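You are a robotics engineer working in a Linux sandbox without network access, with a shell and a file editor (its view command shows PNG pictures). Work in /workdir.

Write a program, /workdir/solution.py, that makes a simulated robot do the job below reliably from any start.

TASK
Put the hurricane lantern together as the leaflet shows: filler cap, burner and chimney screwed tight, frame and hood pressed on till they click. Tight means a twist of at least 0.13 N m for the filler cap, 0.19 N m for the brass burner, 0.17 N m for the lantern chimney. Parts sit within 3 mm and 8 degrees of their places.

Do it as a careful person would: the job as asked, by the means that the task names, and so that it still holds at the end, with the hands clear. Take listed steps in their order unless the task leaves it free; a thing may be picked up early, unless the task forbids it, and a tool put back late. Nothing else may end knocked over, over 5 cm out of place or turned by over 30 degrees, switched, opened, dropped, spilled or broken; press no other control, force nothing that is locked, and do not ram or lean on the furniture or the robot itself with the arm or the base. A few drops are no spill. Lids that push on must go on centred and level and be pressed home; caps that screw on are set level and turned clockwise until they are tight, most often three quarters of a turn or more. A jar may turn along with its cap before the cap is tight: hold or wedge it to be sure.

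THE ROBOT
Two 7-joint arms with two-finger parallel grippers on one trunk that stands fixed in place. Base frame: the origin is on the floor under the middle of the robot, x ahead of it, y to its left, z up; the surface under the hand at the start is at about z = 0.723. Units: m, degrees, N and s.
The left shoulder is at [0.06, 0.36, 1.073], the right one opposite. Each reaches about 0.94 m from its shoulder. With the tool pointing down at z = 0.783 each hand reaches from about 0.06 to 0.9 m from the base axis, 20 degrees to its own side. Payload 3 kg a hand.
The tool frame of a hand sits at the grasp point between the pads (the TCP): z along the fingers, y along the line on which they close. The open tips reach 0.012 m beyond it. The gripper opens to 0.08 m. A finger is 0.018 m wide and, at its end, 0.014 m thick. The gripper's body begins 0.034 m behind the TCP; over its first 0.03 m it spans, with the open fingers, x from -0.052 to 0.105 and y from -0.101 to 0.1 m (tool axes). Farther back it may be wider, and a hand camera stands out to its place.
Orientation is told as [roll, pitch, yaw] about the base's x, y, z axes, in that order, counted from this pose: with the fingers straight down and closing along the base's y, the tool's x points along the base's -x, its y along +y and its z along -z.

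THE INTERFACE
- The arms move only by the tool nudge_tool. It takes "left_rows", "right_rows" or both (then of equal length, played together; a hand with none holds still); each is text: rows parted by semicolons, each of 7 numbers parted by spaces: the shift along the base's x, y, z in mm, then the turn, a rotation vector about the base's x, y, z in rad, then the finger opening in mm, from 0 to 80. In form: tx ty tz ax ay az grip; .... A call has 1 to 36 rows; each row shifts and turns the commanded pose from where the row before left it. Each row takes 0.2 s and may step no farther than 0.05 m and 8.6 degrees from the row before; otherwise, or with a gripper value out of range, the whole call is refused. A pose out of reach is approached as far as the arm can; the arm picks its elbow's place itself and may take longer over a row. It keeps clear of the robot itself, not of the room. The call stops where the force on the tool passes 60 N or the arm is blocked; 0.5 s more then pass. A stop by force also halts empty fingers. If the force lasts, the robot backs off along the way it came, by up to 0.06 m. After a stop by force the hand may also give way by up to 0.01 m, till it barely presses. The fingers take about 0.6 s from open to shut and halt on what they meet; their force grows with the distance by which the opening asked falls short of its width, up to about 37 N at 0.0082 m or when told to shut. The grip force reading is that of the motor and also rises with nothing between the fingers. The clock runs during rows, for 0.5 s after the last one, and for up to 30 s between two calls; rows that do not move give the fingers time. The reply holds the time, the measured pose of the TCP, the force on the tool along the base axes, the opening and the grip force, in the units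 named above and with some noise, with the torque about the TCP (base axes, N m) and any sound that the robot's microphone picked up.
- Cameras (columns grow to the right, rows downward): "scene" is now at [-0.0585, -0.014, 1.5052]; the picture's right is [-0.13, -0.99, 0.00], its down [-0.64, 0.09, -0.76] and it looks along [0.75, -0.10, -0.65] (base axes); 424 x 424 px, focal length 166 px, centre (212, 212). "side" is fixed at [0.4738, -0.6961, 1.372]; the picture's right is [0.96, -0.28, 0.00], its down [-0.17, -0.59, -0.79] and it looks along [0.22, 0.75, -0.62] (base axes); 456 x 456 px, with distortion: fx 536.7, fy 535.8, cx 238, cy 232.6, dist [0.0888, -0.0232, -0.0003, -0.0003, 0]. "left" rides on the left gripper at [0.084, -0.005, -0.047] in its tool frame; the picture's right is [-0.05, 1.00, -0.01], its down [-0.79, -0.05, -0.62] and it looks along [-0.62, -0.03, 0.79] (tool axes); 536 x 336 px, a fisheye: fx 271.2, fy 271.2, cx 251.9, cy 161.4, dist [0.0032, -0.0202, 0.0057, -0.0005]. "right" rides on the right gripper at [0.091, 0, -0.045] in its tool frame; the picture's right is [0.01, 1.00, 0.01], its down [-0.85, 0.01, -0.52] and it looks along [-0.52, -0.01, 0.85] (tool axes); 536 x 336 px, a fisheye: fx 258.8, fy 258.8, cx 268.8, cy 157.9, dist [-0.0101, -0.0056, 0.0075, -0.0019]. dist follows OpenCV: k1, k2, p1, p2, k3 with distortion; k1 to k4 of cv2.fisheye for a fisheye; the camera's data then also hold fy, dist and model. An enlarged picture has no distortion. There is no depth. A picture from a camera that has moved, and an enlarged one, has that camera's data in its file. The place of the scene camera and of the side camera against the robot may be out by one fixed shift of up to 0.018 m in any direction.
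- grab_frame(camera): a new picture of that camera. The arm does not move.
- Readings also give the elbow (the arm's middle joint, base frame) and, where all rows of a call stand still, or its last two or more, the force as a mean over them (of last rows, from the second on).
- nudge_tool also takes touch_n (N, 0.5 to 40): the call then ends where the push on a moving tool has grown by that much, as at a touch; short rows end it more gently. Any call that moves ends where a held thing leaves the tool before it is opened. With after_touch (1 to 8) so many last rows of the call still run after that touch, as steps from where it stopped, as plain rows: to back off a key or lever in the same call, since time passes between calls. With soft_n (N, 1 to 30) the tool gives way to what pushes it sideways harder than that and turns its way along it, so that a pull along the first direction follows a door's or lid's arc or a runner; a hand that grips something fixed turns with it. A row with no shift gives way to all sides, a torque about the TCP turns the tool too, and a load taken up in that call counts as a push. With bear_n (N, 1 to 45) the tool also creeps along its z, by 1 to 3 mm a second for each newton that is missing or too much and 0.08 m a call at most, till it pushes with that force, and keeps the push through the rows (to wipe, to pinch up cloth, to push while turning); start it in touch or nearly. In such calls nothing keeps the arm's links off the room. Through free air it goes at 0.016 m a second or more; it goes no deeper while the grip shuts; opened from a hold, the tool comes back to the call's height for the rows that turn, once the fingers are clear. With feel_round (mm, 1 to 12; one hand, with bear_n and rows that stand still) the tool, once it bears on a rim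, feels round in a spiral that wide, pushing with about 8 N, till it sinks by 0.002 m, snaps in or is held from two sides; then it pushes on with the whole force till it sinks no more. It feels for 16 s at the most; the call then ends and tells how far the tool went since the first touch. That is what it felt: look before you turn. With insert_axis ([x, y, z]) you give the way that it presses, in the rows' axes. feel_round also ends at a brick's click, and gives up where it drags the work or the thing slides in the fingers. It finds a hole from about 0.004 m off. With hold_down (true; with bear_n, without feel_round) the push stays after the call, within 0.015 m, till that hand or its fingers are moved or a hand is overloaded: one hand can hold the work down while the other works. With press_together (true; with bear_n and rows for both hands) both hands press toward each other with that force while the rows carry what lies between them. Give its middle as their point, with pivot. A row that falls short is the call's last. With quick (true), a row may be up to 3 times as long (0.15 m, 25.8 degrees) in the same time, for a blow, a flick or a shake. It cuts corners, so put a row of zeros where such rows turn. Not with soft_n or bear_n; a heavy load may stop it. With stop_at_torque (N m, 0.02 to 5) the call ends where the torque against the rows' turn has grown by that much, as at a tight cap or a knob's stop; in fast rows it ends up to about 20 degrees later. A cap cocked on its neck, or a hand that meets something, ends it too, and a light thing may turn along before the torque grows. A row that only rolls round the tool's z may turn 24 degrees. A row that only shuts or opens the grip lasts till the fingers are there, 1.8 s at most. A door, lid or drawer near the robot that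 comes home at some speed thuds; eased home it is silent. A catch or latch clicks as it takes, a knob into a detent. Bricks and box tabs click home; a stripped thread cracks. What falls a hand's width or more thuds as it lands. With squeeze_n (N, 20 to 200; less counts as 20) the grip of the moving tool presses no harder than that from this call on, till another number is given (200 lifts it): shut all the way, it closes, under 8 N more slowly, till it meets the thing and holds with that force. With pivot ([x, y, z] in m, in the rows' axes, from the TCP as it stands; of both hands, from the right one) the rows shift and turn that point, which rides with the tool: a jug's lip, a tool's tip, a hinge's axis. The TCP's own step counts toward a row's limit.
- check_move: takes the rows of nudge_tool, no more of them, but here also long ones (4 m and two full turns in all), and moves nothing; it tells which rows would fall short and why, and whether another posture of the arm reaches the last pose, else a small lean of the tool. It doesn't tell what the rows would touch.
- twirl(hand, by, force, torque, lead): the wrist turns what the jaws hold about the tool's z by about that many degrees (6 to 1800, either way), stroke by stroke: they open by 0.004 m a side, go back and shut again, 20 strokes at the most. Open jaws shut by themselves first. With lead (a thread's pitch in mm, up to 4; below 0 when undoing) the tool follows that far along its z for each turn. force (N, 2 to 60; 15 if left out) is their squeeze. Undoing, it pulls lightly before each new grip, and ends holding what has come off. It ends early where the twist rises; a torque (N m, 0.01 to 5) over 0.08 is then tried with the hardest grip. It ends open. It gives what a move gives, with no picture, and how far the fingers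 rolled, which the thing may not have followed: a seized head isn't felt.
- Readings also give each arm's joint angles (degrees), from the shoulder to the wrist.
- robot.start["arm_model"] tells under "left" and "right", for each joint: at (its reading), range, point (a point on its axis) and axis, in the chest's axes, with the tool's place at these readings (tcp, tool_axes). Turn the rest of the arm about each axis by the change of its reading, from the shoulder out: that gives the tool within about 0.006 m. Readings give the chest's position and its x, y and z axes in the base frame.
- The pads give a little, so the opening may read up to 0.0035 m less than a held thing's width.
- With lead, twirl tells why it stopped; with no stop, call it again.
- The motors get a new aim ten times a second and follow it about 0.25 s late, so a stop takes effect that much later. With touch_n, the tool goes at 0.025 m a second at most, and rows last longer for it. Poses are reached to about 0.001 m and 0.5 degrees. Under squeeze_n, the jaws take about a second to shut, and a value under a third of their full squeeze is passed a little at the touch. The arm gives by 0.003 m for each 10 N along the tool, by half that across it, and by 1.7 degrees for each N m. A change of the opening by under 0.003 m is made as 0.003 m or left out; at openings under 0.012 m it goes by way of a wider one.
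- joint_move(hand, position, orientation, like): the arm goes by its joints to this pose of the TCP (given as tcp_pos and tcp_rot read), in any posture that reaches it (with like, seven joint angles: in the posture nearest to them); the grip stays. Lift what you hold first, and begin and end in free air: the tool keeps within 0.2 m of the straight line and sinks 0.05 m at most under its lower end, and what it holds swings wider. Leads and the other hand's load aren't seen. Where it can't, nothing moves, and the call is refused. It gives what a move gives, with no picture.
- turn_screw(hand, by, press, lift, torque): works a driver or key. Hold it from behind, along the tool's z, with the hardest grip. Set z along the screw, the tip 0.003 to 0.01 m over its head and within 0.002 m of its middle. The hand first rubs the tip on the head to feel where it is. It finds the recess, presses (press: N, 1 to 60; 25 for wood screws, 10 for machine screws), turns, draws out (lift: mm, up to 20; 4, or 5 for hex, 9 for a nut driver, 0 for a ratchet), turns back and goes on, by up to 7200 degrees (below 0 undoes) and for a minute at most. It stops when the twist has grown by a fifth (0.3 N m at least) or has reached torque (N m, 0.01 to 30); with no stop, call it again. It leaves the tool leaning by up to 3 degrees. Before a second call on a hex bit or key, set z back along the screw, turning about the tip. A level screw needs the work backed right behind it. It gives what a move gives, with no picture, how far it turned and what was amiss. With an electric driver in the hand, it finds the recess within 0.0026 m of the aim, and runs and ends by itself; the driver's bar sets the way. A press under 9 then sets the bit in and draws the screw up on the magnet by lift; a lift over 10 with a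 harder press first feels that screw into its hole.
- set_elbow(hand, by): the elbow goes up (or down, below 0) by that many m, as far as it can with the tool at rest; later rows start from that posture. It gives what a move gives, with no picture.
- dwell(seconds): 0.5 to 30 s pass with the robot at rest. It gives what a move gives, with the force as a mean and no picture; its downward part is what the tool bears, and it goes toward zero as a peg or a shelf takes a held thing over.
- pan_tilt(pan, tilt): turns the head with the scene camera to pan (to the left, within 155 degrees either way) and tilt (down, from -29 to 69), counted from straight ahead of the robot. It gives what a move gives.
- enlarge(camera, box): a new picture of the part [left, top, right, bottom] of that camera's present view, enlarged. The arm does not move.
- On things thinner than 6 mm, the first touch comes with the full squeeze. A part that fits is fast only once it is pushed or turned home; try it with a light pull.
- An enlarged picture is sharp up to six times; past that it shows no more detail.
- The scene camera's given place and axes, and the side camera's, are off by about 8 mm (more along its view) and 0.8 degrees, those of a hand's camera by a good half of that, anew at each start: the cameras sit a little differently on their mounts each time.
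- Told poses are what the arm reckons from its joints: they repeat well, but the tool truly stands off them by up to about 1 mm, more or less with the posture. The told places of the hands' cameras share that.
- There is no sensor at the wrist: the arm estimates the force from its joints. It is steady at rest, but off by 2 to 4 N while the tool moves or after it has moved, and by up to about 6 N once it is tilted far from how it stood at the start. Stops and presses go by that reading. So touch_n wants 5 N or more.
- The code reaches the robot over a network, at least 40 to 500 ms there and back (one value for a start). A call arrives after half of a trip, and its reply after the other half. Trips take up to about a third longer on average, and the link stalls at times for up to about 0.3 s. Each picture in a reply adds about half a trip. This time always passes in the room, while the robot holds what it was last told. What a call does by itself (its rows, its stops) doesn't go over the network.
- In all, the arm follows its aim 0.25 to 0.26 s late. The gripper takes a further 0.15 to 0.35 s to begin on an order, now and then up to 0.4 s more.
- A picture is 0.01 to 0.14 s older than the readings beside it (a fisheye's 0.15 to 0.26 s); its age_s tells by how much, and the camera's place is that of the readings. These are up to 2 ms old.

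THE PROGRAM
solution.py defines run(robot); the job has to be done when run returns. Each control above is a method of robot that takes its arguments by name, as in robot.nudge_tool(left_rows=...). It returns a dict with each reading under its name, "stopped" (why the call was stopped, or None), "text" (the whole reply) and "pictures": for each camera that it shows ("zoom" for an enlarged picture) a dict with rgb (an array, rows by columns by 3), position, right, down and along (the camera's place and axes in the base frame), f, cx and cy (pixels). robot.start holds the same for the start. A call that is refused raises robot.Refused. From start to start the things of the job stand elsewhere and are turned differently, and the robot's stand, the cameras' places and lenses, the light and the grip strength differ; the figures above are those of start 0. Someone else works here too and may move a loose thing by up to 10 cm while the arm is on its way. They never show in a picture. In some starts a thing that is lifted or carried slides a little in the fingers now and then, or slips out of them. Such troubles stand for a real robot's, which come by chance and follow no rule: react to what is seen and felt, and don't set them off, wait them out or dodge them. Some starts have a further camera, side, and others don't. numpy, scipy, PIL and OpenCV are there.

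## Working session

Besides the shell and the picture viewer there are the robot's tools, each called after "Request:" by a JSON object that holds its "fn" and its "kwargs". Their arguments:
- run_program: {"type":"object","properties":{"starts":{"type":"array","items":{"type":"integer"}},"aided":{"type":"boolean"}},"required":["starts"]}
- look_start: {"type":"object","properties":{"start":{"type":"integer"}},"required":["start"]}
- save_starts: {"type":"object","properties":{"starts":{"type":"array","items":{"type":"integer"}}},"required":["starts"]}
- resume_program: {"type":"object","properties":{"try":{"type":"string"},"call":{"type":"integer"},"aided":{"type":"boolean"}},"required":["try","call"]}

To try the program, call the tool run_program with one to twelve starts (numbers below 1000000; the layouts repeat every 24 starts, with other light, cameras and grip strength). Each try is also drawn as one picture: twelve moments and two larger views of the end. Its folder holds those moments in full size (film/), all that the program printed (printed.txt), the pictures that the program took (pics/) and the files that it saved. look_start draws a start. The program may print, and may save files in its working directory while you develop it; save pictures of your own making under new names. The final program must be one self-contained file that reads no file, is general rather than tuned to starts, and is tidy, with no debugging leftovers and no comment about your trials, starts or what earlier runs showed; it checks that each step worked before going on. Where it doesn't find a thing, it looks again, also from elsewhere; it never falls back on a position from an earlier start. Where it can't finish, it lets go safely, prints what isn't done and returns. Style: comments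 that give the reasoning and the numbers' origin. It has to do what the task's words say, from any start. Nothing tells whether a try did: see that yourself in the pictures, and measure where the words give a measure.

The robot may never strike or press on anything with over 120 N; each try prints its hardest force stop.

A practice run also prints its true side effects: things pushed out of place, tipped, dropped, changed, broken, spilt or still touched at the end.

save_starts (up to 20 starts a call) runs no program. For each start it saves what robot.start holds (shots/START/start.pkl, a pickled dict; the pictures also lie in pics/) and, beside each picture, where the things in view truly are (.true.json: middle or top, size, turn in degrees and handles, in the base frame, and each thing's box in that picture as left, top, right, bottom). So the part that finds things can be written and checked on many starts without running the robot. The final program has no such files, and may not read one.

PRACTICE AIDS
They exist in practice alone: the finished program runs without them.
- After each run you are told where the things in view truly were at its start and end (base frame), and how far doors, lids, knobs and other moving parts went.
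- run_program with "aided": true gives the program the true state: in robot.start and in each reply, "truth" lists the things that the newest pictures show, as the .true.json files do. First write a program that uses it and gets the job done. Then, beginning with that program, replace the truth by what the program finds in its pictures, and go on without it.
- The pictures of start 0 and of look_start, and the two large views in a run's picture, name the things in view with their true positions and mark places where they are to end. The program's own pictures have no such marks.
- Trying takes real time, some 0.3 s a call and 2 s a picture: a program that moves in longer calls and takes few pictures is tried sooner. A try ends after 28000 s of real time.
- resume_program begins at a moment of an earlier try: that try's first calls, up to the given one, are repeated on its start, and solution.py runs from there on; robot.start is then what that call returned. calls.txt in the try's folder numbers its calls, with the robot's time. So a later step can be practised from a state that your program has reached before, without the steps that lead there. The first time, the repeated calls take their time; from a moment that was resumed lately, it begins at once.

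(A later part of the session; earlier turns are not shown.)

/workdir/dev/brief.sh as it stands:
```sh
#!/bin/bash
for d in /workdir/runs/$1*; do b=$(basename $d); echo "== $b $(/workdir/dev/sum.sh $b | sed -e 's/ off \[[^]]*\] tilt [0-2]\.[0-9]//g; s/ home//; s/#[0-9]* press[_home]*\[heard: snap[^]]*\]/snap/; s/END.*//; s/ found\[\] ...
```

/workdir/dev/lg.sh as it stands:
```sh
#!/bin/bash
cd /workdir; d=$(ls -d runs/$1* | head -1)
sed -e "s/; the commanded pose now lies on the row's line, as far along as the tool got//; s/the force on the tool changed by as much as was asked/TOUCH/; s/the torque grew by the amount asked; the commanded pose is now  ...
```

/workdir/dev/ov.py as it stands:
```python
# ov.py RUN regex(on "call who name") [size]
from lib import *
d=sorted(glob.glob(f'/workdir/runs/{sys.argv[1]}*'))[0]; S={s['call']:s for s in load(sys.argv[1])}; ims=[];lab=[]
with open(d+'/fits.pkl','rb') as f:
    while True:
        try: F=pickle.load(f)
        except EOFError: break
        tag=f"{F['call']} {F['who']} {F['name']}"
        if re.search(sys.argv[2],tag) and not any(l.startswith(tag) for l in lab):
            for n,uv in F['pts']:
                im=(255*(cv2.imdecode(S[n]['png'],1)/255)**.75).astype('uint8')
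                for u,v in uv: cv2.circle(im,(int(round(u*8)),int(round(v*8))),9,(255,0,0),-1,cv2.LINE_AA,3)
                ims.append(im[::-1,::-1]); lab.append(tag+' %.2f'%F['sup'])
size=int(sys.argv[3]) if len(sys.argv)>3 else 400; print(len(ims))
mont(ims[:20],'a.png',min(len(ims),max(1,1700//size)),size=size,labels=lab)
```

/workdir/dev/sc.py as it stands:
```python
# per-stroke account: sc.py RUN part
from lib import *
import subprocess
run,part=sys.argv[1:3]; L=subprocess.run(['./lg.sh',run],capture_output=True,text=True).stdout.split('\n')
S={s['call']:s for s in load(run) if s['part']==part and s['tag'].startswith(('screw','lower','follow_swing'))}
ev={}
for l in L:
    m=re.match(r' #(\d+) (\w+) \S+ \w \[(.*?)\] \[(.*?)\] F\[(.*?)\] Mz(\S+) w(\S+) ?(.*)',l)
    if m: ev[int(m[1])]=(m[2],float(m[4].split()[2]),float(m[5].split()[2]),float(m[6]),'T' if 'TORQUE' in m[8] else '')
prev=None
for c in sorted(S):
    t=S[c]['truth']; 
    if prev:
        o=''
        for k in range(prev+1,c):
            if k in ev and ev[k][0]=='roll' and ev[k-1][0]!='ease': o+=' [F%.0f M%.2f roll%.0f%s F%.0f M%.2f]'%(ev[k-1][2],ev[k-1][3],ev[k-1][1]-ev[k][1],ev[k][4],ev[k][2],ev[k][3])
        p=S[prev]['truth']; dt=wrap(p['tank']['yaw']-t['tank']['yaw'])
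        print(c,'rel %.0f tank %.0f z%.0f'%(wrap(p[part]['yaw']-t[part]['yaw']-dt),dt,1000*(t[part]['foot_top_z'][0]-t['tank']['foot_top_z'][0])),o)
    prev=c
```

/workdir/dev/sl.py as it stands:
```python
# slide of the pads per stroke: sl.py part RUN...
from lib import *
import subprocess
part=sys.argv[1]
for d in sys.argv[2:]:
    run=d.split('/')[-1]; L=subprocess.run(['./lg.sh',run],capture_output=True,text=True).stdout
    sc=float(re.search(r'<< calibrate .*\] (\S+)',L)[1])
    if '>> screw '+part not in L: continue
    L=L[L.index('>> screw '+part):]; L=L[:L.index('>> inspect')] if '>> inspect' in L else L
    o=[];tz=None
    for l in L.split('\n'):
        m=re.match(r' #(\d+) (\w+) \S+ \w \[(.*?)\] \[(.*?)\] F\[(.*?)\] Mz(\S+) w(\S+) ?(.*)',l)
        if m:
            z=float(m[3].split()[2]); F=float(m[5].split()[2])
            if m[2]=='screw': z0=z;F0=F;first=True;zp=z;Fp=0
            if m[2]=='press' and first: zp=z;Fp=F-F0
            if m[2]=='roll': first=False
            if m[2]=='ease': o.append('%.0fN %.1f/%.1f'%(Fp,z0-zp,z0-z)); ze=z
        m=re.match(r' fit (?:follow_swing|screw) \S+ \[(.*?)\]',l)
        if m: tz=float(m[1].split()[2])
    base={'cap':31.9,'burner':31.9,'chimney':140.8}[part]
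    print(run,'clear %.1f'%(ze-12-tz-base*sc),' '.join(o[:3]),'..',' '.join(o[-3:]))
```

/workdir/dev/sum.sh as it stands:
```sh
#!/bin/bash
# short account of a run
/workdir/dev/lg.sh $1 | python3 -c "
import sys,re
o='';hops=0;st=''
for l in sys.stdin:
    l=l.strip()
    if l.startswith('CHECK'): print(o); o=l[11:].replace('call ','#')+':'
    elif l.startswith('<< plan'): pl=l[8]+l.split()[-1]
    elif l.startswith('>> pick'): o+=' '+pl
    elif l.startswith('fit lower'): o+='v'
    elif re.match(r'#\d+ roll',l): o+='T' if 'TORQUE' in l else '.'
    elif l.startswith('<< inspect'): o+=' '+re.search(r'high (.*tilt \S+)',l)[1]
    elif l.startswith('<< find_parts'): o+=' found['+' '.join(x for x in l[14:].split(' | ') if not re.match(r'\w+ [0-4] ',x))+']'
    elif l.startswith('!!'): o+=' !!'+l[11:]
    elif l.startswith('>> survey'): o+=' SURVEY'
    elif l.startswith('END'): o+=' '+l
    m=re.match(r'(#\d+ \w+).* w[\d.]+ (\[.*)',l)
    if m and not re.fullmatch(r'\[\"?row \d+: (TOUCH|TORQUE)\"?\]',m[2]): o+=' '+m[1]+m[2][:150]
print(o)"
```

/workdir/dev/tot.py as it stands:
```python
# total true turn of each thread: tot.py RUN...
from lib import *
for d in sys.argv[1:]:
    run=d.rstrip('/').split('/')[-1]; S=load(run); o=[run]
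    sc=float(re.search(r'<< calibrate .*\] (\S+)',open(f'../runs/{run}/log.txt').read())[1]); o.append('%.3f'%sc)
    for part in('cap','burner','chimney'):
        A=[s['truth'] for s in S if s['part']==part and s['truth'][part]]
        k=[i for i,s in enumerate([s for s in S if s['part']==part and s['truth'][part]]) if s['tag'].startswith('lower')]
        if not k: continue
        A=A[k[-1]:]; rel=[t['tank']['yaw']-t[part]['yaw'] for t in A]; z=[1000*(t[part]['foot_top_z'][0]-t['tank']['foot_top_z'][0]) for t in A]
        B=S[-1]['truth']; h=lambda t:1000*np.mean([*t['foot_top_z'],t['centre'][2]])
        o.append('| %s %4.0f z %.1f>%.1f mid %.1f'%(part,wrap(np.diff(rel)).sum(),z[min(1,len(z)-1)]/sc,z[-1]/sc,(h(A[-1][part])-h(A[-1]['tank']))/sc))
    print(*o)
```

Request:
{"fn": "run_program", "kwargs": {"starts": [3,7,12,13,14,15,16,17,19,23], "aided": true}}

```text
start 3: the program ran to its end; ended at 1118 s after 526 calls; force stops 0; side effects: none; picture: runs/027_start3/film.png
truly, at the start (base frame, m): lantern tank middle [0.778, 0.093, 0.758], turned -98.0 degrees; wick holder middle [0.678, 0.332, 0.761], turned -114.0 degrees; burner cone middle [0.642, 0.004, 0.759], turned 168.0 degrees; globe plate middle [0.794, 0.365, 0.751], turned 35.0 degrees; glass globe middle [0.752, -0.059, 0.771], turned 23.0 degrees; wire guard middle [0.92, -0.184, 0.756], turned 163.0 degrees; filler cap middle [0.558, 0.277, 0.736], turned -31.0 degrees; brass burner middle [0.56, 0.14, 0.744], turned 103.0 degrees; lantern frame middle [0.734, -0.186, 0.754], turned -75.0 degrees; lantern chimney middle [0.744, 0.191, 0.751], turned -111.0 degrees; lantern hood middle [0.645, 0.272, 0.749], turned -166.0 degrees; grey felt board middle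 [0.755, 0.101, 0.751], turned -88.0 degrees; yellow baby t-shirt middle [0.815, -0.37, 0.765], its own corners (two of the hem, then the upper outer ends) [[0.782, -0.392, 0.739], [0.763, -0.329, 0.734], [0.769, -0.313, 0.733], [0.884, -0.415, 0.733]], the middle of its top edge [0.801, -0.335, 0.766], 21% lying open
truly, at the end (base frame, m): lantern tank middle [0.723, 0.08, 0.758], turned -85.0 degrees; wick holder middle [0.723, 0.08, 0.787], turned -110.0 degrees; burner cone middle [0.723, 0.079, 0.791], turned 127.0 degrees; globe plate middle [0.723, 0.08, 0.795], turned 9.0 degrees; glass globe middle [0.723, 0.08, 0.83], turned 28.0 degrees; wire guard middle [1.02, -0.181, 0.752], turned 165.0 degrees; filler cap middle [0.683, 0.077, 0.774], turned 52.0 degrees; brass burner middle [0.723, 0.08, 0.782], turned -119.0 degrees; lantern frame middle [0.734, -0.186, 0.754], turned -75.0 degrees; lantern chimney middle [0.744, 0.191, 0.751], turned -111.0 degrees; lantern hood middle [0.645, 0.272, 0.749], turned -166.0 degrees; teal pile middle [0.74, 0.571, 0.779], turned -86.0 degrees; folded baby t-shirt middle [0.747, 0.57, 0.759], turned -85.0 degrees; folded baby t-shirt middle [0.742, 0.571, 0.739], turned -87.0 degrees; yellow baby t-shirt middle [0.815, -0.37, 0.765], its own corners (two of the hem, then the upper outer ends) [[0.782, -0.392, 0.739], [0.763, -0.329, 0.734], [0.769, -0.313, 0.733], [0.884, -0.415, 0.733]], the middle of its top edge [0.801, -0.335, 0.766], 21% lying open
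guard: it has been moved
guard: it is not where it was seen
guard: it is not where it was seen
Not put on: guard, frame, chimney, hood
calls 526 1915s

start 7: the program ran to its end; ended at 1545 s after 666 calls; force stops 0; side effects: none; picture: runs/027_start7/film.png
truly, at the start (base frame, m): lantern tank middle [0.808, 0.106, 0.757], turned -28.0 degrees; wick holder middle [0.773, 0.379, 0.76], turned -134.0 degrees; burner cone middle [0.691, 0.036, 0.758], turned 153.0 degrees; globe plate middle [0.842, 0.358, 0.749], turned -73.0 degrees; glass globe middle [0.825, -0.028, 0.77], turned -127.0 degrees; wire guard middle [0.881, -0.15, 0.757], turned -79.0 degrees; filler cap middle [0.762, 0.234, 0.74], turned -32.0 degrees; brass burner middle [0.673, 0.246, 0.748], turned -122.0 degrees; lantern frame middle [0.679, -0.141, 0.749], turned 80.0 degrees; lantern chimney middle [0.818, 0.254, 0.749], turned 48.0 degrees; lantern hood middle [0.608, 0.043, 0.74], turned 161.0 degrees; grey felt board middle [0.796, 0.082, 0.749], turned -89.0 degrees; teal pile middle [0.813, 0.551, 0.776], turned -89.0 degrees; yellow baby t-shirt middle [0.832, -0.393, 0.762], its own corners (two of the hem, then the upper outer ends) [[0.798, -0.413, 0.737], [0.782, -0.35, 0.731], [0.79, -0.334, 0.731], [0.898, -0.442, 0.731]], the middle of its top edge [0.82, -0.357, 0.764], 21% lying open; folded baby t-shirt middle [0.82, 0.549, 0.756], turned -89.0 degrees; pink washing basket middle [0.826, -0.388, 0.757], turned -89.0 degrees
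truly, at the end (base frame, m): lantern tank middle [0.721, 0.135, 0.757], turned -78.0 degrees; wick holder middle [0.721, 0.135, 0.787], turned -167.0 degrees; burner cone middle [0.722, 0.135, 0.791], turned 177.0 degrees; globe plate middle [0.722, 0.134, 0.796], turned -108.0 degrees; glass globe middle [0.721, 0.134, 0.832], turned -113.0 degrees; wire guard middle [0.721, 0.134, 0.819], turned -74.0 degrees; filler cap middle [0.68, 0.125, 0.774], turned -52.0 degrees; brass burner middle [0.721, 0.135, 0.782], turned -157.0 degrees; lantern frame middle [0.721, 0.135, 0.826], turned 102.0 degrees; lantern chimney middle [0.721, 0.135, 0.895], turned -161.0 degrees; lantern hood middle [0.721, 0.135, 0.919], turned 158.0 degrees
cone: it is not where it was seen
The lantern is together.
calls 666 2537s

start 12: the program ran to its end; ended at 1349 s after 699 calls; force stops 1, the hardest at 60 N; side effects: none; picture: runs/027_start12/film.png
truly, at the start (base frame, m): lantern tank middle [0.796, 0.241, 0.753], turned -39.0 degrees; wick holder middle [0.675, 0.435, 0.755], turned -44.0 degrees; burner cone middle [0.706, 0.061, 0.754], turned -52.0 degrees; globe plate middle [0.768, 0.48, 0.745], turned 173.0 degrees; glass globe middle [0.849, 0.108, 0.766], turned -33.0 degrees; wire guard middle [0.862, -0.041, 0.753], turned 123.0 degrees; filler cap middle [0.563, 0.296, 0.729], turned 142.0 degrees; brass burner middle [0.601, 0.367, 0.744], turned -116.0 degrees; lantern frame middle [0.699, -0.051, 0.748], turned 147.0 degrees; lantern chimney middle [0.722, 0.386, 0.745], turned -4.0 degrees; lantern hood middle [0.624, 0.215, 0.743], turned 165.0 degrees; yellow baby t-shirt middle [0.827, -0.27, 0.758], its own corners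 (two of the hem, then the upper outer ends) [[0.795, -0.293, 0.732], [0.774, -0.231, 0.727], [0.779, -0.214, 0.726], [0.897, -0.312, 0.727]], the middle of its top edge [0.812, -0.235, 0.759], 21% lying open; pink washing basket middle [0.821, -0.265, 0.752], turned -84.0 degrees
truly, at the end (base frame, m): lantern tank middle [0.712, 0.154, 0.753], turned -169.0 degrees; wick holder middle [0.712, 0.154, 0.783], turned -136.0 degrees; burner cone middle [0.712, 0.154, 0.787], turned 130.0 degrees; globe plate middle [0.712, 0.154, 0.792], turned 43.0 degrees; glass globe middle [0.713, 0.154, 0.828], turned -148.0 degrees; wire guard middle [0.712, 0.154, 0.815], turned 30.0 degrees; filler cap middle [0.704, 0.195, 0.769], turned 101.0 degrees; brass burner middle [0.712, 0.154, 0.778], turned -44.0 degrees; lantern frame middle [0.712, 0.154, 0.822], turned 11.0 degrees; lantern chimney middle [0.712, 0.154, 0.891], turned 63.0 degrees; lantern hood middle [0.712, 0.154, 0.915], turned 161.0 degrees; teal pile middle [0.721, 0.668, 0.772], turned -84.0 degrees
cone: it is not where it was seen
frame: stopped in row 2 (left hand): the force on the tool passed its limit at 60 N (the readings are from after the stop); the commanded pose is now the measured one
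The lantern is together.
calls 699 2508s

start 13: the program ran to its end; ended at 871 s after 431 calls; force stops 0; side effects: none; picture: runs/027_start13/film.png
truly, at the start (base frame, m): lantern tank middle [0.836, 0.153, 0.749], turned 177.0 degrees; wick holder middle [0.766, 0.45, 0.737], turned 163.0 degrees; burner cone middle [0.595, 0.369, 0.75], turned 157.0 degrees; globe plate middle [0.784, 0.36, 0.742], turned -96.0 degrees; glass globe middle [0.888, -0.061, 0.763], turned -84.0 degrees; wire guard middle [0.84, -0.207, 0.75], turned -45.0 degrees; filler cap middle [0.62, 0.214, 0.733], turned -63.0 degrees; brass burner middle [0.682, 0.246, 0.741], turned -48.0 degrees; lantern frame middle [0.722, -0.159, 0.747], turned 90.0 degrees; lantern chimney middle [0.662, -0.018, 0.742], turned 5.0 degrees; lantern hood middle [0.664, 0.108, 0.74], turned -140.0 degrees; yellow baby t-shirt middle [0.844, -0.39, 0.755], its own corners (two of the hem, then the upper outer ends) [[0.813, -0.413, 0.729], [0.791, -0.351, 0.724], [0.797, -0.335, 0.723], [0.915, -0.433, 0.724]], the middle of its top edge [0.829, -0.355, 0.756], 21% lying open; teal pile middle [0.737, 0.548, 0.768], turned -84.0 degrees; pink washing basket middle [0.838, -0.385, 0.749], turned -84.0 degrees; folded baby t-shirt middle [0.744, 0.547, 0.748], turned -83.0 degrees; folded baby t-shirt middle [0.739, 0.548, 0.728], turned -85.0 degrees
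truly, at the end (base frame, m): lantern tank middle [0.757, 0.173, 0.749], turned -78.0 degrees; wick holder middle [0.765, 0.45, 0.737], turned 163.0 degrees; burner cone middle [0.596, 0.369, 0.75], turned 157.0 degrees; globe plate middle [0.784, 0.36, 0.742], turned -96.0 degrees; glass globe middle [0.888, -0.061, 0.763], turned -84.0 degrees; wire guard middle [0.84, -0.207, 0.75], turned -45.0 degrees; filler cap middle [0.715, 0.164, 0.766], turned -36.0 degrees; brass burner middle [0.757, 0.173, 0.775], turned -33.0 degrees; lantern frame middle [0.722, -0.159, 0.747], turned 90.0 degrees; lantern chimney middle [0.662, -0.018, 0.742], turned 5.0 degrees; lantern hood middle [0.645, 0.107, 0.74], turned -128.0 degrees; teal pile middle [0.737, 0.55, 0.768], turned -83.0 degrees; folded baby t-shirt middle [0.744, 0.548, 0.748], turned -83.0 degrees; folded baby t-shirt middle [0.74, 0.549, 0.728], turned -84.0 degrees
wick: it is not in the fingers as it should be
wick: it has been moved
wick: it has been moved
Not put on: wick, cone, plate, globe, guard, frame, chimney, hood
calls 431 2120s

start 14: the program ran to its end; ended at 1276 s after 629 calls; force stops 0; side effects: none; picture: runs/027_start14/film.png
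truly, at the start (base frame, m): lantern tank middle [0.786, 0.086, 0.745], turned 155.0 degrees; wick holder middle [0.828, 0.436, 0.748], turned 113.0 degrees; burner cone middle [0.786, 0.202, 0.746], turned 133.0 degrees; globe plate middle [0.822, 0.384, 0.737], turned -12.0 degrees; glass globe middle [0.83, -0.048, 0.758], turned 166.0 degrees; wire guard middle [0.799, -0.193, 0.745], turned 138.0 degrees; filler cap middle [0.637, 0.296, 0.728], turned 87.0 degrees; brass burner middle [0.583, 0.082, 0.73], turned -166.0 degrees; lantern frame middle [0.669, -0.181, 0.741], turned -10.0 degrees; lantern chimney middle [0.668, 0.027, 0.738], turned 29.0 degrees; lantern hood middle [0.606, 0.204, 0.733], turned 32.0 degrees; grey felt board middle [0.76, 0.11, 0.737], turned -93.0 degrees; yellow baby t-shirt middle [0.77, -0.366, 0.75], its own corners (two of the hem, then the upper outer ends) [[0.735, -0.385, 0.725], [0.723, -0.321, 0.72], [0.731, -0.305, 0.719], [0.833, -0.419, 0.719]], the middle of its top edge [0.76, -0.33, 0.752], 21% lying open
truly, at the end (base frame, m): lantern tank middle [0.741, 0.105, 0.745], turned -86.0 degrees; wick holder middle [0.741, 0.105, 0.776], turned 109.0 degrees; burner cone middle [0.742, 0.104, 0.78], turned 64.0 degrees; globe plate middle [0.742, 0.104, 0.784], turned -39.0 degrees; glass globe middle [0.742, 0.104, 0.821], turned -173.0 degrees; wire guard middle [0.742, 0.104, 0.808], turned -170.0 degrees; filler cap middle [0.699, 0.101, 0.762], turned 154.0 degrees; brass burner middle [0.741, 0.105, 0.77], turned -14.0 degrees; lantern frame middle [0.741, 0.105, 0.815], turned 94.0 degrees; lantern chimney middle [0.741, 0.105, 0.884], turned 163.0 degrees; lantern hood middle [0.741, 0.105, 0.908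], turned 24.0 degrees; yellow baby t-shirt middle [0.77, -0.367, 0.748], its own corners (two of the hem, then the upper outer ends) [[0.735, -0.386, 0.725], [0.723, -0.322, 0.72], [0.731, -0.307, 0.719], [0.833, -0.42, 0.719]], the middle of its top edge [0.762, -0.329, 0.743], 21% lying open; pink washing basket middle [0.764, -0.362, 0.746], turned -92.0 degrees
The lantern is together.
calls 629 2270s

start 15: the program ran to its end; ended at 1328 s after 645 calls; force stops 0; side effects: none; picture: runs/027_start15/film.png
truly, at the start (base frame, m): lantern tank middle [0.764, 0.197, 0.743], turned -6.0 degrees; wick holder middle [0.779, 0.343, 0.746], turned -51.0 degrees; burner cone middle [0.688, 0.016, 0.744], turned -63.0 degrees; globe plate middle [0.813, 0.409, 0.735], turned -59.0 degrees; glass globe middle [0.873, 0.022, 0.756], turned -40.0 degrees; wire guard middle [0.828, -0.112, 0.743], turned 109.0 degrees; filler cap middle [0.646, 0.345, 0.726], turned 106.0 degrees; brass burner middle [0.584, 0.113, 0.728], turned 122.0 degrees; lantern frame middle [0.681, -0.102, 0.737], turned 87.0 degrees; lantern chimney middle [0.891, 0.274, 0.735], turned -22.0 degrees; lantern hood middle [0.739, 0.306, 0.734], turned 39.0 degrees; yellow baby t-shirt middle [0.812, -0.334, 0.749], its own corners (two of the hem, then the upper outer ends) [[0.778, -0.354, 0.723], [0.762, -0.291, 0.718], [0.769, -0.275, 0.718], [0.878, -0.382, 0.718]], the middle of its top edge [0.8, -0.298, 0.75], 21% lying open; pink washing basket middle [0.806, -0.329, 0.742], turned -89.0 degrees
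truly, at the end (base frame, m): lantern tank middle [0.695, 0.158, 0.743], turned -85.0 degrees; wick holder middle [0.695, 0.159, 0.772], turned -92.0 degrees; burner cone middle [0.695, 0.158, 0.776], turned -55.0 degrees; globe plate middle [0.695, 0.158, 0.781], turned -84.0 degrees; glass globe middle [0.695, 0.158, 0.815], turned -66.0 degrees; wire guard middle [0.695, 0.158, 0.803], turned 133.0 degrees; filler cap middle [0.654, 0.155, 0.759], turned -9.0 degrees; brass burner middle [0.695, 0.158, 0.767], turned 27.0 degrees; lantern frame middle [0.695, 0.158, 0.81], turned 95.0 degrees; lantern chimney middle [0.695, 0.158, 0.877], turned 81.0 degrees; lantern hood middle [0.695, 0.158, 0.9], turned 0.0 degrees
burner: it has been moved
The lantern is together.
calls 645 2614s

start 16: the program ran to its end; ended at 1287 s after 641 calls; force stops 0; side effects: none; picture: runs/027_start16/film.png
truly, at the start (base frame, m): lantern tank middle [0.779, 0.106, 0.742], turned -18.0 degrees; wick holder middle [0.822, 0.456, 0.745], turned 159.0 degrees; burner cone middle [0.636, 0.014, 0.743], turned 125.0 degrees; globe plate middle [0.76, 0.401, 0.734], turned -3.0 degrees; glass globe middle [0.816, -0.013, 0.755], turned -170.0 degrees; wire guard middle [0.854, -0.136, 0.742], turned -129.0 degrees; filler cap middle [0.584, 0.267, 0.725], turned -37.0 degrees; brass burner middle [0.684, 0.259, 0.733], turned 133.0 degrees; lantern frame middle [0.692, -0.155, 0.737], turned 61.0 degrees; lantern chimney middle [0.855, 0.235, 0.734], turned 165.0 degrees; lantern hood middle [0.595, 0.174, 0.732], turned -105.0 degrees; grey felt board middle [0.743, 0.117, 0.734], turned -83.0 degrees; teal pile middle [0.711, 0.585, 0.76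], turned -83.0 degrees; folded baby t-shirt middle [0.718, 0.584, 0.74], turned -83.0 degrees
truly, at the end (base frame, m): lantern tank middle [0.696, 0.091, 0.742], turned -93.0 degrees; wick holder middle [0.695, 0.091, 0.773], turned 110.0 degrees; burner cone middle [0.695, 0.091, 0.777], turned 96.0 degrees; globe plate middle [0.695, 0.091, 0.782], turned -28.0 degrees; glass globe middle [0.695, 0.092, 0.818], turned -167.0 degrees; wire guard middle [0.695, 0.091, 0.805], turned -155.0 degrees; filler cap middle [0.653, 0.094, 0.759], turned -109.0 degrees; brass burner middle [0.696, 0.091, 0.767], turned 155.0 degrees; lantern frame middle [0.696, 0.091, 0.812], turned 87.0 degrees; lantern chimney middle [0.696, 0.091, 0.882], turned 154.0 degrees; lantern hood middle [0.696, 0.091, 0.906], turned -108.0 degrees; teal pile middle [0.711, 0.585, 0.76], turned -83.0 degrees; folded baby t-shirt middle [0.718, 0.584, 0.74], turned -83.0 degrees; folded baby t-shirt middle [0.713, 0.585, 0.72], turned -84.0 degrees
burner: it has been moved
The lantern is together.
calls 641 2541s

start 17: the program ran to its end; ended at 1432 s after 678 calls; force stops 0; side effects: none; picture: runs/027_start17/film.png
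truly, at the start (base frame, m): lantern tank middle [0.781, 0.204, 0.74], turned -85.0 degrees; wick holder middle [0.765, 0.288, 0.743], turned 0.0 degrees; burner cone middle [0.7, 0.065, 0.741], turned -3.0 degrees; globe plate middle [0.796, 0.454, 0.733], turned -109.0 degrees; glass globe middle [0.875, 0.084, 0.752], turned 44.0 degrees; wire guard middle [0.867, -0.094, 0.74], turned 112.0 degrees; filler cap middle [0.58, 0.207, 0.718], turned -170.0 degrees; brass burner middle [0.65, 0.19, 0.732], turned -60.0 degrees; lantern frame middle [0.739, -0.036, 0.736], turned -174.0 degrees; lantern chimney middle [0.801, 0.338, 0.733], turned -163.0 degrees; lantern hood middle [0.596, 0.021, 0.725], turned -16.0 degrees; grey felt board middle [0.766, 0.192, 0.733], turned -86.0 degrees; yellow baby t-shirt middle [0.822, -0.287, 0.747], its own corners (two of the hem, then the upper outer ends) [[0.79, -0.31, 0.721], [0.769, -0.247, 0.716], [0.776, -0.231, 0.716], [0.891, -0.331, 0.716]], the middle of its top edge [0.808, -0.252, 0.748], 21% lying open; teal pile middle [0.736, 0.653, 0.761], turned -85.0 degrees; pink washing basket middle [0.816, -0.282, 0.74], turned -85.0 degrees; folded baby t-shirt middle [0.743, 0.651, 0.741], turned -85.0 degrees
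truly, at the end (base frame, m): lantern tank middle [0.748, 0.162, 0.74], turned 177.0 degrees; wick holder middle [0.748, 0.162, 0.769], turned -108.0 degrees; burner cone middle [0.748, 0.162, 0.772], turned -83.0 degrees; globe plate middle [0.748, 0.162, 0.777], turned 113.0 degrees; glass globe middle [0.748, 0.162, 0.811], turned -79.0 degrees; wire guard middle [0.748, 0.162, 0.799], turned 28.0 degrees; filler cap middle [0.75, 0.202, 0.756], turned 136.0 degrees; brass burner middle [0.748, 0.162, 0.764], turned -10.0 degrees; lantern frame middle [0.748, 0.162, 0.805], turned -3.0 degrees; lantern chimney middle [0.748, 0.162, 0.87], turned -113.0 degrees; lantern hood middle [0.748, 0.162, 0.893], turned -4.0 degrees; teal pile middle [0.736, 0.653, 0.761], turned -85.0 degrees
cone: it is not where it was seen
The lantern is together.
calls 678 2703s

start 19: the program ran to its end; ended at 1487 s after 712 calls; force stops 0; side effects: none; picture: runs/027_start19/film.png
truly, at the start (base frame, m): lantern tank middle [0.801, 0.233, 0.755], turned 16.0 degrees; wick holder middle [0.604, 0.513, 0.758], turned -132.0 degrees; burner cone middle [0.662, 0.144, 0.756], turned -111.0 degrees; globe plate middle [0.79, 0.476, 0.748], turned 59.0 degrees; glass globe middle [0.818, 0.035, 0.768], turned -70.0 degrees; wire guard middle [0.841, -0.049, 0.756], turned -142.0 degrees; filler cap middle [0.634, 0.303, 0.739], turned 161.0 degrees; brass burner middle [0.581, 0.244, 0.74], turned -150.0 degrees; lantern frame middle [0.685, -0.024, 0.751], turned -160.0 degrees; lantern chimney middle [0.823, 0.384, 0.748], turned 174.0 degrees; lantern hood middle [0.572, 0.162, 0.74], turned 70.0 degrees; yellow baby t-shirt middle [0.846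, -0.258, 0.761], its own corners (two of the hem, then the upper outer ends) [[0.814, -0.282, 0.736], [0.792, -0.22, 0.731], [0.797, -0.204, 0.73], [0.916, -0.3, 0.73]], the middle of its top edge [0.83, -0.224, 0.763], 21% lying open; pink washing basket middle [0.839, -0.254, 0.754], turned -83.0 degrees
truly, at the end (base frame, m): lantern tank middle [0.709, 0.238, 0.755], turned -70.0 degrees; wick holder middle [0.709, 0.238, 0.785], turned -168.0 degrees; burner cone middle [0.708, 0.239, 0.789], turned -104.0 degrees; globe plate middle [0.708, 0.239, 0.793], turned 35.0 degrees; glass globe middle [0.709, 0.239, 0.828], turned -44.0 degrees; wire guard middle [0.708, 0.238, 0.816], turned -104.0 degrees; filler cap middle [0.671, 0.224, 0.772], turned 178.0 degrees; brass burner middle [0.709, 0.238, 0.78], turned -44.0 degrees; lantern frame middle [0.709, 0.238, 0.823], turned 111.0 degrees; lantern chimney middle [0.709, 0.238, 0.889], turned -165.0 degrees; lantern hood middle [0.709, 0.238, 0.912], turned 75.0 degrees
cone: it is not where it was seen
The lantern is together.
calls 712 2683s

start 23: the program ran to its end; ended at 1056 s after 552 calls; force stops 0; side effects: none; picture: runs/027_start23/film.png
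truly, at the start (base frame, m): lantern tank middle [0.763, 0.169, 0.742], turned 101.0 degrees; wick holder middle [0.561, 0.457, 0.745], turned 172.0 degrees; burner cone middle [0.697, 0.287, 0.743], turned 81.0 degrees; globe plate middle [0.746, 0.468, 0.734], turned 5.0 degrees; glass globe middle [0.823, 0.066, 0.755], turned 173.0 degrees; wire guard middle [0.844, -0.101, 0.742], turned -109.0 degrees; filler cap middle [0.677, 0.383, 0.725], turned -11.0 degrees; brass burner middle [0.557, 0.273, 0.73], turned 102.0 degrees; lantern frame middle [0.679, -0.014, 0.738], turned -165.0 degrees; lantern chimney middle [0.63, 0.109, 0.734], turned -68.0 degrees; lantern hood middle [0.555, 0.121, 0.725], turned 26.0 degrees; teal pile middle [0.7, 0.653, 0.761], turned -84.0 degrees; grey felt board middle [0.725, 0.184, 0.734], turned -84.0 degrees; folded baby t-shirt middle [0.707, 0.652, 0.74], turned -84.0 degrees; folded baby t-shirt middle [0.702, 0.653, 0.72], turned -85.0 degrees
truly, at the end (base frame, m): lantern tank middle [0.728, 0.158, 0.742], turned -80.0 degrees; wick holder middle [0.728, 0.158, 0.773], turned 122.0 degrees; burner cone middle [0.727, 0.158, 0.777], turned 46.0 degrees; globe plate middle [0.728, 0.158, 0.782], turned -30.0 degrees; glass globe middle [0.728, 0.157, 0.818], turned 169.0 degrees; wire guard middle [0.728, 0.157, 0.805], turned -69.0 degrees; filler cap middle [0.685, 0.15, 0.759], turned 110.0 degrees; brass burner middle [0.728, 0.158, 0.768], turned -179.0 degrees; lantern frame middle [0.728, 0.158, 0.812], turned 100.0 degrees; lantern chimney middle [0.728, 0.158, 0.883], turned 166.0 degrees; lantern hood middle [0.728, 0.158, 0.907], turned 36.0 degrees; teal pile middle [0.7, 0.653, 0.761], turned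 -84.0 degrees; folded baby t-shirt middle [0.707, 0.652, 0.74], turned -84.0 degrees
The lantern is together.
calls 552 2056s
```

```bash
cd /workdir/dev; ./brief.sh 027 600; python3 tot.py ../runs/027_*; for p in cap; do python3 sl.py $p ../runs/027_*; done
```

```text
== 027_start12 cone #324: !!locate it is not where it was seen T:cone [719, 34, 754] y-49 t0 z[728, 779] SURVEY l0v
globe #403: l20vvv
guard #436: r30v askew off [1.3 -3.3 3.8] tilt 5.5 askew off [0.4 -0.9 2.7] tilt 4.0
frame #483: l-45v snap y101 t0 z[762, 882] SURVEY home
== 027_start13 wick #333: l-72 !!pick it is not in the fingers as it should be T:wick [765, 450, 737] y162 t52 z[713, 761] SURVEY missing off [11.8 257.6 -33.2] tilt 53.2 l-72 !!pick it has been moved T:wick [765, 450, 737] y163 t53 z[713, 761] SURVEY missing off [11.6 258.1 -33.2] tilt 52.9 l-72 !!pick it has been moved T:wick [765, 450, 737] y163 t53 z[713, 761] 
== 027_start14 
== 027_start15 tank9 #160:
burner #161: l0 !!pick it has been moved T:burner [600, 74, 728] y119 t0 z[713, 743] SURVEY l0v.........T.....T...T...T.T.TTTT
== 027_start16 burner #173: l0 !!pick it has been moved T:burner [707, 309, 733] y130 t0 z[717, 749] SURVEY l0v...................T.TTTT
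hood #616: l0v #632 lower[heard: snap] 
== 027_start17 cone #369: !!locate it is not where it was seen T:cone [670, 47, 741] y24 t0 z[717, 765] SURVEY l0v
== 027_start19 tank #1: found[wick 5 t0/0] l0
cone #392: !!locate it is not where it was seen T:cone [617, 113, 753] y-105 t9 z[724, 782] SURVEY l0v
== 027_start23 tank9 #147:
== 027_start3 guard #443: r50 !!pick it has been moved T:guard [1020, -181, 752] y165 t0 z[728, 776] SURVEY found[guard 365 t53/0] !!locate it is not where it was seen T:guard [1020, -181, 752] y165 t0 z[728, 776] SURVEY found[guard 496 t82/0] !!locate it is not where it was seen T:guard [1020, -181, 752] y165 t0 z[728, 776] 
== 027_start7 cone #371: !!locate it is not where it was seen T:cone [658, 1, 758] y-180 t0 z[733, 783] SURVEY l0v
globe #450: r20vv
027_start12 1.038 | cap  652 z 35.7>32.8 mid 16.1 | burner  899 z 36.6>32.8 mid 24.4 | chimney  904 z 145.5>141.6 mid 133.6
027_start13 1.035 | cap  749 z 35.7>32.8 mid 16.4 | burner 1062 z 37.7>32.8 mid 24.5
027_start14 1.038 | cap  627 z 34.7>31.8 mid 16.0 | burner  932 z 36.6>31.8 mid 24.1 | chimney  889 z 145.4>140.6 mid 133.8
027_start15 0.999 | cap  811 z 37.1>33.0 mid 16.4 | burner 1176 z 39.1>33.0 mid 24.4 | chimney  983 z 147.2>142.2 mid 134.5
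027_start16 1.046 | cap  773 z 36.3>32.5 mid 16.3 | burner 1038 z 38.3>32.5 mid 24.2 | chimney 1073 z 147.3>141.5 mid 134.2
027_start17 0.972 | cap  666 z 36.0>32.9 mid 16.5 | burner  922 z 37.0>32.9 mid 24.4 | chimney  908 z 146.1>141.0 mid 133.8
027_start19 1.000 | cap  723 z 36.0>32.0 mid 16.3 | burner  980 z 37.0>32.0 mid 24.3 | chimney 1044 z 146.1>141.1 mid 134.1
027_start23 1.043 | cap  609 z 35.5>33.6 mid 16.9 | burner  975 z 37.4>33.6 mid 25.2 | chimney  782 z 145.7>142.8 mid 135.5
027_start3 0.982 | cap  627 z 35.6>32.6 mid 16.3 | burner 1306 z 39.7>32.6 mid 24.4
027_start7 1.033 | cap  691 z 34.8>31.9 mid 16.1 | burner 1108 z 37.7>31.9 mid 24.2 | chimney  911 z 145.2>141.3 mid 133.9
027_start12 clear 5.4 17N 0.2/1.3 16N 0.2/0.8 20N 0.4/1.6 .. 17N 1.1/1.9 16N 0.2/0.4 21N 0.1/0.8
027_start13 clear 5.9 16N 0.1/0.9 18N 0.0/0.6 18N 0.0/0.4 .. 16N 0.0/0.2 19N 0.1/0.3 23N 0.2/0.6
027_start14 clear 6.3 19N 0.2/2.0 17N 0.2/1.9 19N 0.4/2.5 .. 20N 0.2/0.5 20N 0.2/2.8 19N 0.1/-0.3
027_start15 clear 5.0 18N 0.3/0.5 17N 0.2/0.9 17N 0.1/0.7 .. 20N 0.1/1.5 18N 0.0/0.9 17N 0.2/0.4
027_start16 clear 5.1 18N 0.1/1.0 17N 0.8/3.2 17N 0.2/2.5 .. 18N 0.1/2.1 18N 0.3/1.1 21N 0.3/1.2
027_start17 clear 4.4 16N 0.2/1.5 20N 0.3/2.3 18N 0.4/2.1 .. 18N 0.3/4.3 14N 0.0/0.2 18N 0.6/1.4
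027_start19 clear 3.4 17N 0.3/1.6 17N 0.1/1.7 18N 0.1/1.9 .. 22N 0.1/3.1 23N 0.2/2.1 20N 0.0/1.5
027_start23 clear 4.9 17N 0.5/2.8 17N 0.3/2.6 16N 0.1/1.2 .. 17N 0.2/1.3 17N 0.1/0.2 17N 0.1/0.6
027_start3 clear 4.6 19N 0.7/2.2 20N 0.4/1.0 20N 0.2/0.5 .. 17N 0.3/1.4 16N 0.4/0.8 22N 1.1/1.6
027_start7 clear 5.7 17N 0.1/1.9 16N 0.2/1.2 17N 0.1/1.2 .. 17N 0.1/4.8 14N 0.0/0.0 14N 0.1/0.0
```

```bash
cd /workdir/dev && sed -i "s/ and ev\[k-1\]\[0\]!='ease'//" sc.py; for s in 7 12 17 19 23 16; do for p in cap burner chimney; do echo "== $s $p"; python3 sc.py 027_start$s $p | sed 's/\[F\([0-9]*\) M\([-0-9.]*\) roll\([0-9T-]*\) F[-0-9]* M\([-0-9.]*\)\]/\1N:\3(\2>\4)/g; s/0\././g' | awk '{a[NR]=$0; if(!f && ($5>3 || $5<-3)) f=NR} END{if(!f||f>NR-1)f=NR-1; for(i=f;i<=NR;i++)print a[i]}' | cut -c1-130; done; done
```

```text
== 7 cap
157 rel 6 tank 96 z34  16N:3T(-.01>.11) 16N:3T(.14>.20) 14N:8(.18>.28) 15N:92(.28>.23)
170 rel -1 tank 8 z33  13N:2T(.04>.11) 12N:8(.14>.19)
185 rel 0 tank -1 z33  15N:3T(.04>.11) 16N:0T(.10>.08) 17N:0T(.07>.01)
== 7 burner
302 rel 42 tank -5 z33  20N:8(.17>.07) 18N:32T(.07>.05)
309 rel 12 tank 79 z33  18N:8(.17>.31) 18N:98(.31>.47)
326 rel -1 tank 1 z33  19N:0T(.31>.18) 21N:0T(.25>.19) 22N:0T(.25>.11)
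== 7 chimney
617 rel 101 tank -5 z146  15N:8(.00>.17) 14N:88T(.17>.11)
629 rel 3 tank 2 z146  18N:4T(.19>.14) 17N:0T(.05>.11) 17N:1T(.13>.14)
== 12 cap
126 rel 18 tank 78 z34  14N:8(.12>.27) 14N:98(.27>.09)
141 rel 1 tank 6 z34  21N:1T(.09>.11) 20N:3T(.11>.09) 20N:2T(.14>.14)
== 12 burner
264 rel -1 tank 103 z34  16N:5T(.07>.24) 14N:7(.24>.32) 14N:93(.32>.35)
279 rel 0 tank 4 z34  17N:3T(.04>.25) 18N:2T(.21>.25) 19N:2T(.21>.17)
== 12 chimney
642 rel 30 tank -7 z147  16N:8(.03>-.05) 15N:16T(-.05>.10)
649 rel 5 tank 96 z147  16N:8(.15>.41) 16N:98(.41>.44)
664 rel 0 tank 2 z147  17N:2T(.24>.19) 18N:0T(.20>.12) 18N:1T(.15>.22)
== 17 cap
129 rel 24 tank -7 z32  19N:8(.01>-.02) 19N:9T(-.02>.01)
139 rel 6 tank 78 z32  22N:2T(.01>.03) 23N:8(.05>.12) 26N:96(.12>.07)
150 rel 1 tank 6 z32  16N:8(.04>.03)
167 rel -1 tank 4 z32  21N:3T(.01>.03) 19N:2T(-.08>.06) 20N:1T(-.04>-.04)
== 17 burner
276 rel 32 tank -6 z32  22N:8(.01>.02) 19N:20T(.02>.12)
283 rel 11 tank 10 z32  22N:8(.02>.13) 22N:16T(.13>.20)
297 rel 0 tank 0 z32  26N:2T(.17>.14) 24N:8(.15>.29)
306 rel -1 tank 4 z32  23N:1T(-.01>.14) 23N:8(.12>.06) 22N:9T(.06>.10)
324 rel 1 tank -3 z32  26N:1T(.08>-.01) 27N:0T(-.02>.05) 27N:1T(.04>.05)
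== 17 chimney
614 rel 53 tank -5 z137  21N:8(.08>.05) 21N:45T(.05>.18)
620 rel 0 tank 106 z137  20N:8(.24>.36) 19N:98(.36>.32)
638 rel 1 tank 1 z137  26N:0T(.14>.09) 26N:0T(.23>.08) 27N:0T(.10>.03)
== 19 cap
131 rel 9 tank 96 z32  17N:8(-.07>.14) 19N:98(.14>-.02)
144 rel 0 tank 5 z32  22N:1T(-.11>.00) 20N:8(-.02>.07)
160 rel 0 tank 5 z32  22N:1T(-.18>-.13) 24N:2T(-.21>-.01) 26N:8(.00>-.04)
171 rel 0 tank 1 z32  27N:8(-.04>.16)
182 rel 0 tank 0 z32  22N:7(.12>.07)
188 rel 0 tank 35 z32  24N:8(-.11>.00) 19N:35T(.00>-.03)
203 rel 0 tank 6 z32  20N:6T(-.12>.05) 17N:1T(.01>.08) 18N:7T(.03>.05)
== 19 burner
285 rel 94 tank -4 z35  21N:8(-.10>-.06) 22N:83T(-.06>.21)
291 rel 105 tank 0 z34  20N:8(.12>.07) 21N:98(.07>.00)
297 rel 35 tank -3 z34  20N:8(-.08>.02) 20N:23T(.02>-.04)
303 rel 106 tank 1 z34  20N:8(-.02>.05) 20N:98(.05>-.06)
309 rel 50 tank -5 z33  19N:8(-.11>-.10) 20N:38T(-.10>.23)
315 rel 106 tank 0 z33  20N:8(-.12>.05) 20N:98(.05>.10)
321 rel 39 tank -2 z32  19N:8(-.01>-.08) 20N:30T(-.08>.06)
327 rel 8 tank 38 z32  18N:8(.09>.09) 18N:38T(.09>.11)
338 rel 3 tank 0 z32  25N:7(.01>.18)
347 rel 3 tank -1 z32  24N:2T(-.11>.07) 22N:4T(.04>.01) 23N:2T(.01>-.12)
== 19 chimney
664 rel 42 tank -4 z141  20N:8(-.08>.06) 20N:31T(.06>-.04)
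676 rel 0 tank 3 z141  21N:0T(-.02>-.09) 22N:2T(-.17>-.14) 22N:1T(-.22>.09)
== 23 cap
132 rel 53 tank -7 z35  14N:2T(-.07>.07) 16N:8(.05>.06) 15N:43T(.06>.01)
141 rel 1 tank 3 z35  14N:2T(.17>-.03) 14N:1T(.01>.05) 14N:2T(.06>.15)
== 23 burner
237 rel 60 tank 15 z35  14N:8(.13>.17) 14N:67T(.17>.09)
253 rel 0 tank 0 z35  20N:0T(.17>-.05) 19N:0T(-.02>-.05) 19N:0T(-.04>.08)
== 23 chimney
506 rel 47 tank -2 z149  18N:8(.19>.14) 17N:36T(.14>.04)
516 rel 2 tank 2 z149  16N:4T(.19>.20) 18N:0T(.13>.18) 15N:0T(.15>.09)
== 16 cap
134 rel 45 tank 3 z34  19N:8(.06>.00) 16N:42T(.00>-.12)
151 rel 0 tank -1 z34  22N:1T(.03>.07) 21N:1T(.08>.01) 24N:0T(.04>.01)
== 16 burner
300 rel 12 tank 62 z34  22N:8(-.04>.20) 21N:67T(.20>.05)
318 rel 1 tank 0 z34  22N:1T(-.01>.02) 22N:0T(.03>.02) 22N:0T(.00>-.05)
== 16 chimney
594 rel 14 tank 6 z148  20N:8(.02>.07) 20N:12T(.07>.03)
610 rel 0 tank 1 z148  23N:1T(.04>-.05) 20N:0T(-.01>.04) 20N:0T(.05>-.02)
```

```bash
cd /workdir/dev && ./lg.sh 027_start13 | sed -n '/CHECKPOINT wick/,$p' | grep -v "travel\|fit measure\|fit inspect\|fit survey" | cut -c1-150 | head -42; ./lg.sh 027_start12 | sed -n '/>> press_home frame/,/>> survey/p' | cut -c1-150 | head -24;  python3 ov.py 027_start13 " (pick) wick" 420
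```

```text
CHECKPOINT wick call 333
>> plan wick (1910s)
<< plan left lean -72
>> locate wick (1911s)
 fit locate wick [768.4 430.7 720.2] d [0.6 2.4 -2.2] tilt 52.4 sup 0.68 err[-1. 1.6 4.9] t52
>> plan wick (1918s)
<< plan left lean -72
>> pick wick (1919s)
 fit pick wick [769.1 430.6 720.4] d [0.7 -0.1 0.2] tilt 52.3 sup 0.34 err[-0.4 1.4 5.2] t52
 #340 pick t686/1.0 l [764.8 449.2 776.2] [0.1 19.6 -80.6] F[1.1 1.9 1.1] Mz0.14 w28.3 
 #341 pick t688/2.1 l [764.6 449.7 743.5] [0.1 19.6 -80.6] F[0.6 0.5 0.9] Mz0.22 w28.3 
 #342 pick t690/3.3 l [764.7 449.9 743.6] [0.1 19.6 -80.6] F[0.9 1. 1.] Mz0.23 w12.0 
!! TROUBLE pick it is not in the fingers as it should be T:wick [765, 450, 737] y162 t52 z[713, 761]
>> let_go (1932s)
 #343 let_go t691/3.3 l [764.7 449.5 753.3] [0.1 19.6 -80.6] F[0.6 -0.1 0.2] Mz0.11 w12.0 
>> set_down (1935s)
 #345 set_down t696/6.5 l [765.1 450.1 743.1] [0.1 19.6 -80.6] F[-1.5 4.2 7.1] Mz0.25 w12.0 
 #346 ease t698/4.9 l [764.4 448.8 743.] [0.1 19.7 -80.5] F[0.8 1.5 0.7] Mz0.27 w28.1 
 #347 release t700/1.3 l [764.3 449.6 767.4] [0.1 19.7 -80.5] F[0.6 0.2 1.2] Mz0.13 w28.1 
 #348 ease t701/1.3 l [763.4 448.3 767.1] [0.2 19.7 -80.5] F[0.5 0.4 1.1] Mz0.1 w36.1 
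 #349 let_go t704/1.5 l [763.3 448.6 797.4] [0.2 19.7 -80.5] F[1.6 0. 0.3] Mz0.1 w36.1 
>> survey (1953s)
>> find_parts (1983s)
<< find_parts wick 2 t53/53 | cone 2 t1/0 | plate 1 t0/0 | globe 1 t0/0 | guard 1 t2/0 | frame 1 t77/77 | chimney 1 t0/0 | hood 3 t5/0
>> inspect wick (1986s)
<< inspect wick high missing off [11.8 257.6 -33.2] tilt 53.2 T:tank [757, 173, 749] y-78 t0 z[725, 774] | T:wick [765, 450, 737] y163 t53 z[713, 761]
>> plan wick (1998s)
<< plan left lean -72
>> locate wick (2012s)
 fit locate wick [767.8 430.9 719.7] d [-1. 0.5 -0.7] tilt 53.3 sup 0.71 err[-0.9 1.9 4.5] t53
>> plan wick (2019s)
<< plan left lean -72
>> pick wick (2019s)
 fit pick wick [768.2 430.1 720.3] d [0.3 -0.7 0.6] tilt 53.3 sup 0.30 err[-0.6 1.2 5.1] t53
!! TROUBLE pick it has been moved T:wick [765, 450, 737] y163 t53 z[713, 761]
>> let_go (2024s)
 #386 ease t778/1.1 l [761.8 451.3 775.4] [0.2 18.5 -79.8] F[-0.5 0. 2.2] Mz0.04 w35.9 
 #387 let_go t780/1.4 l [761.6 451.8 805.] [0.2 18.5 -79.8] F[1.2 0.3 -0.4] Mz0.0 w35.9 
>> survey (2027s)
>> find_parts (2059s)
<< find_parts wick 2 t53/53 | cone 2 t0/0 | plate 2 t0/0 | globe 1 t0/0 | guard 1 t0/0 | frame 1 t76/77 | chimney 3 t1/0 | hood 2 t1/0
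>> inspect wick (2070s)
>> press_home frame (1615s)
 #502 travel t961/6.0 l [731.2 165.4 931.1] [5.9 -4.7 -8.4] F[-0.2 0.7 -2.5] Mz0.19 w20.4 
 #503 travel t964/1.5 l [731.1 165.9 910.1] [0.2 0.1 11.8] F[-0.1 1.6 -1.4] Mz0.13 w20.4 
 #504 press_home t965/1.2 l [731.3 165.1 900.4] [0.2 0. 11.8] F[0.9 1.1 -1.1] Mz0.29 w20.4 
 #505 press_home t967/5.9 l [732. 164.8 896.1] [0.1 0.1 11.8] F[0.6 1. -1.] Mz0.28 w20.4 ["row 5: TOUCH"]
 #506 press t968/10.9 l [731. 165. 896.1] [0. -0.2 11.8] F[1.9 1.3 9.9] Mz0.24 w20.4 
 #507 press t969/12.2 l [730.9 165.2 896.] [-0.1 -0.4 11.8] F[1.9 0.6 16.4] Mz0.25 w20.4 
 #508 press t971/8.7 l [730.5 165. 895.9] [-0.1 -0.6 11.9] F[2.7 1.7 26.2] Mz0.25 w20.4 
 #509 press t972/9.7 l [730.3 165. 895.3] [-0.3 -0.7 11.8] F[0. 1.6 34.4] Mz0.22 w20.4 
 #510 press t973/5.1 l [730. 165.1 894.9] [0. -0.6 11.8] F[-1.4 0. 4.3] Mz0.14 w20.4 [heard: snap, row 2: the force on the tool passed its limit at 60
!! TROUBLE press_home row 2: the force on the tool passed its limit at 60 N (the readings are from after the stop); the commanded pose is now the meas
>> let_go (1676s)
 #511 ease t975/6.6 l [730. 164.9 894.9] [0. -0.7 11.8] F[-0.6 -0.2 3.] Mz0.15 w28.3 
 #512 let_go t977/2.7 l [729.8 165.2 924.4] [0. -0.7 11.8] F[-0.7 1.5 -3.5] Mz0.1 w28.3 
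>> survey (1685s)
3
```

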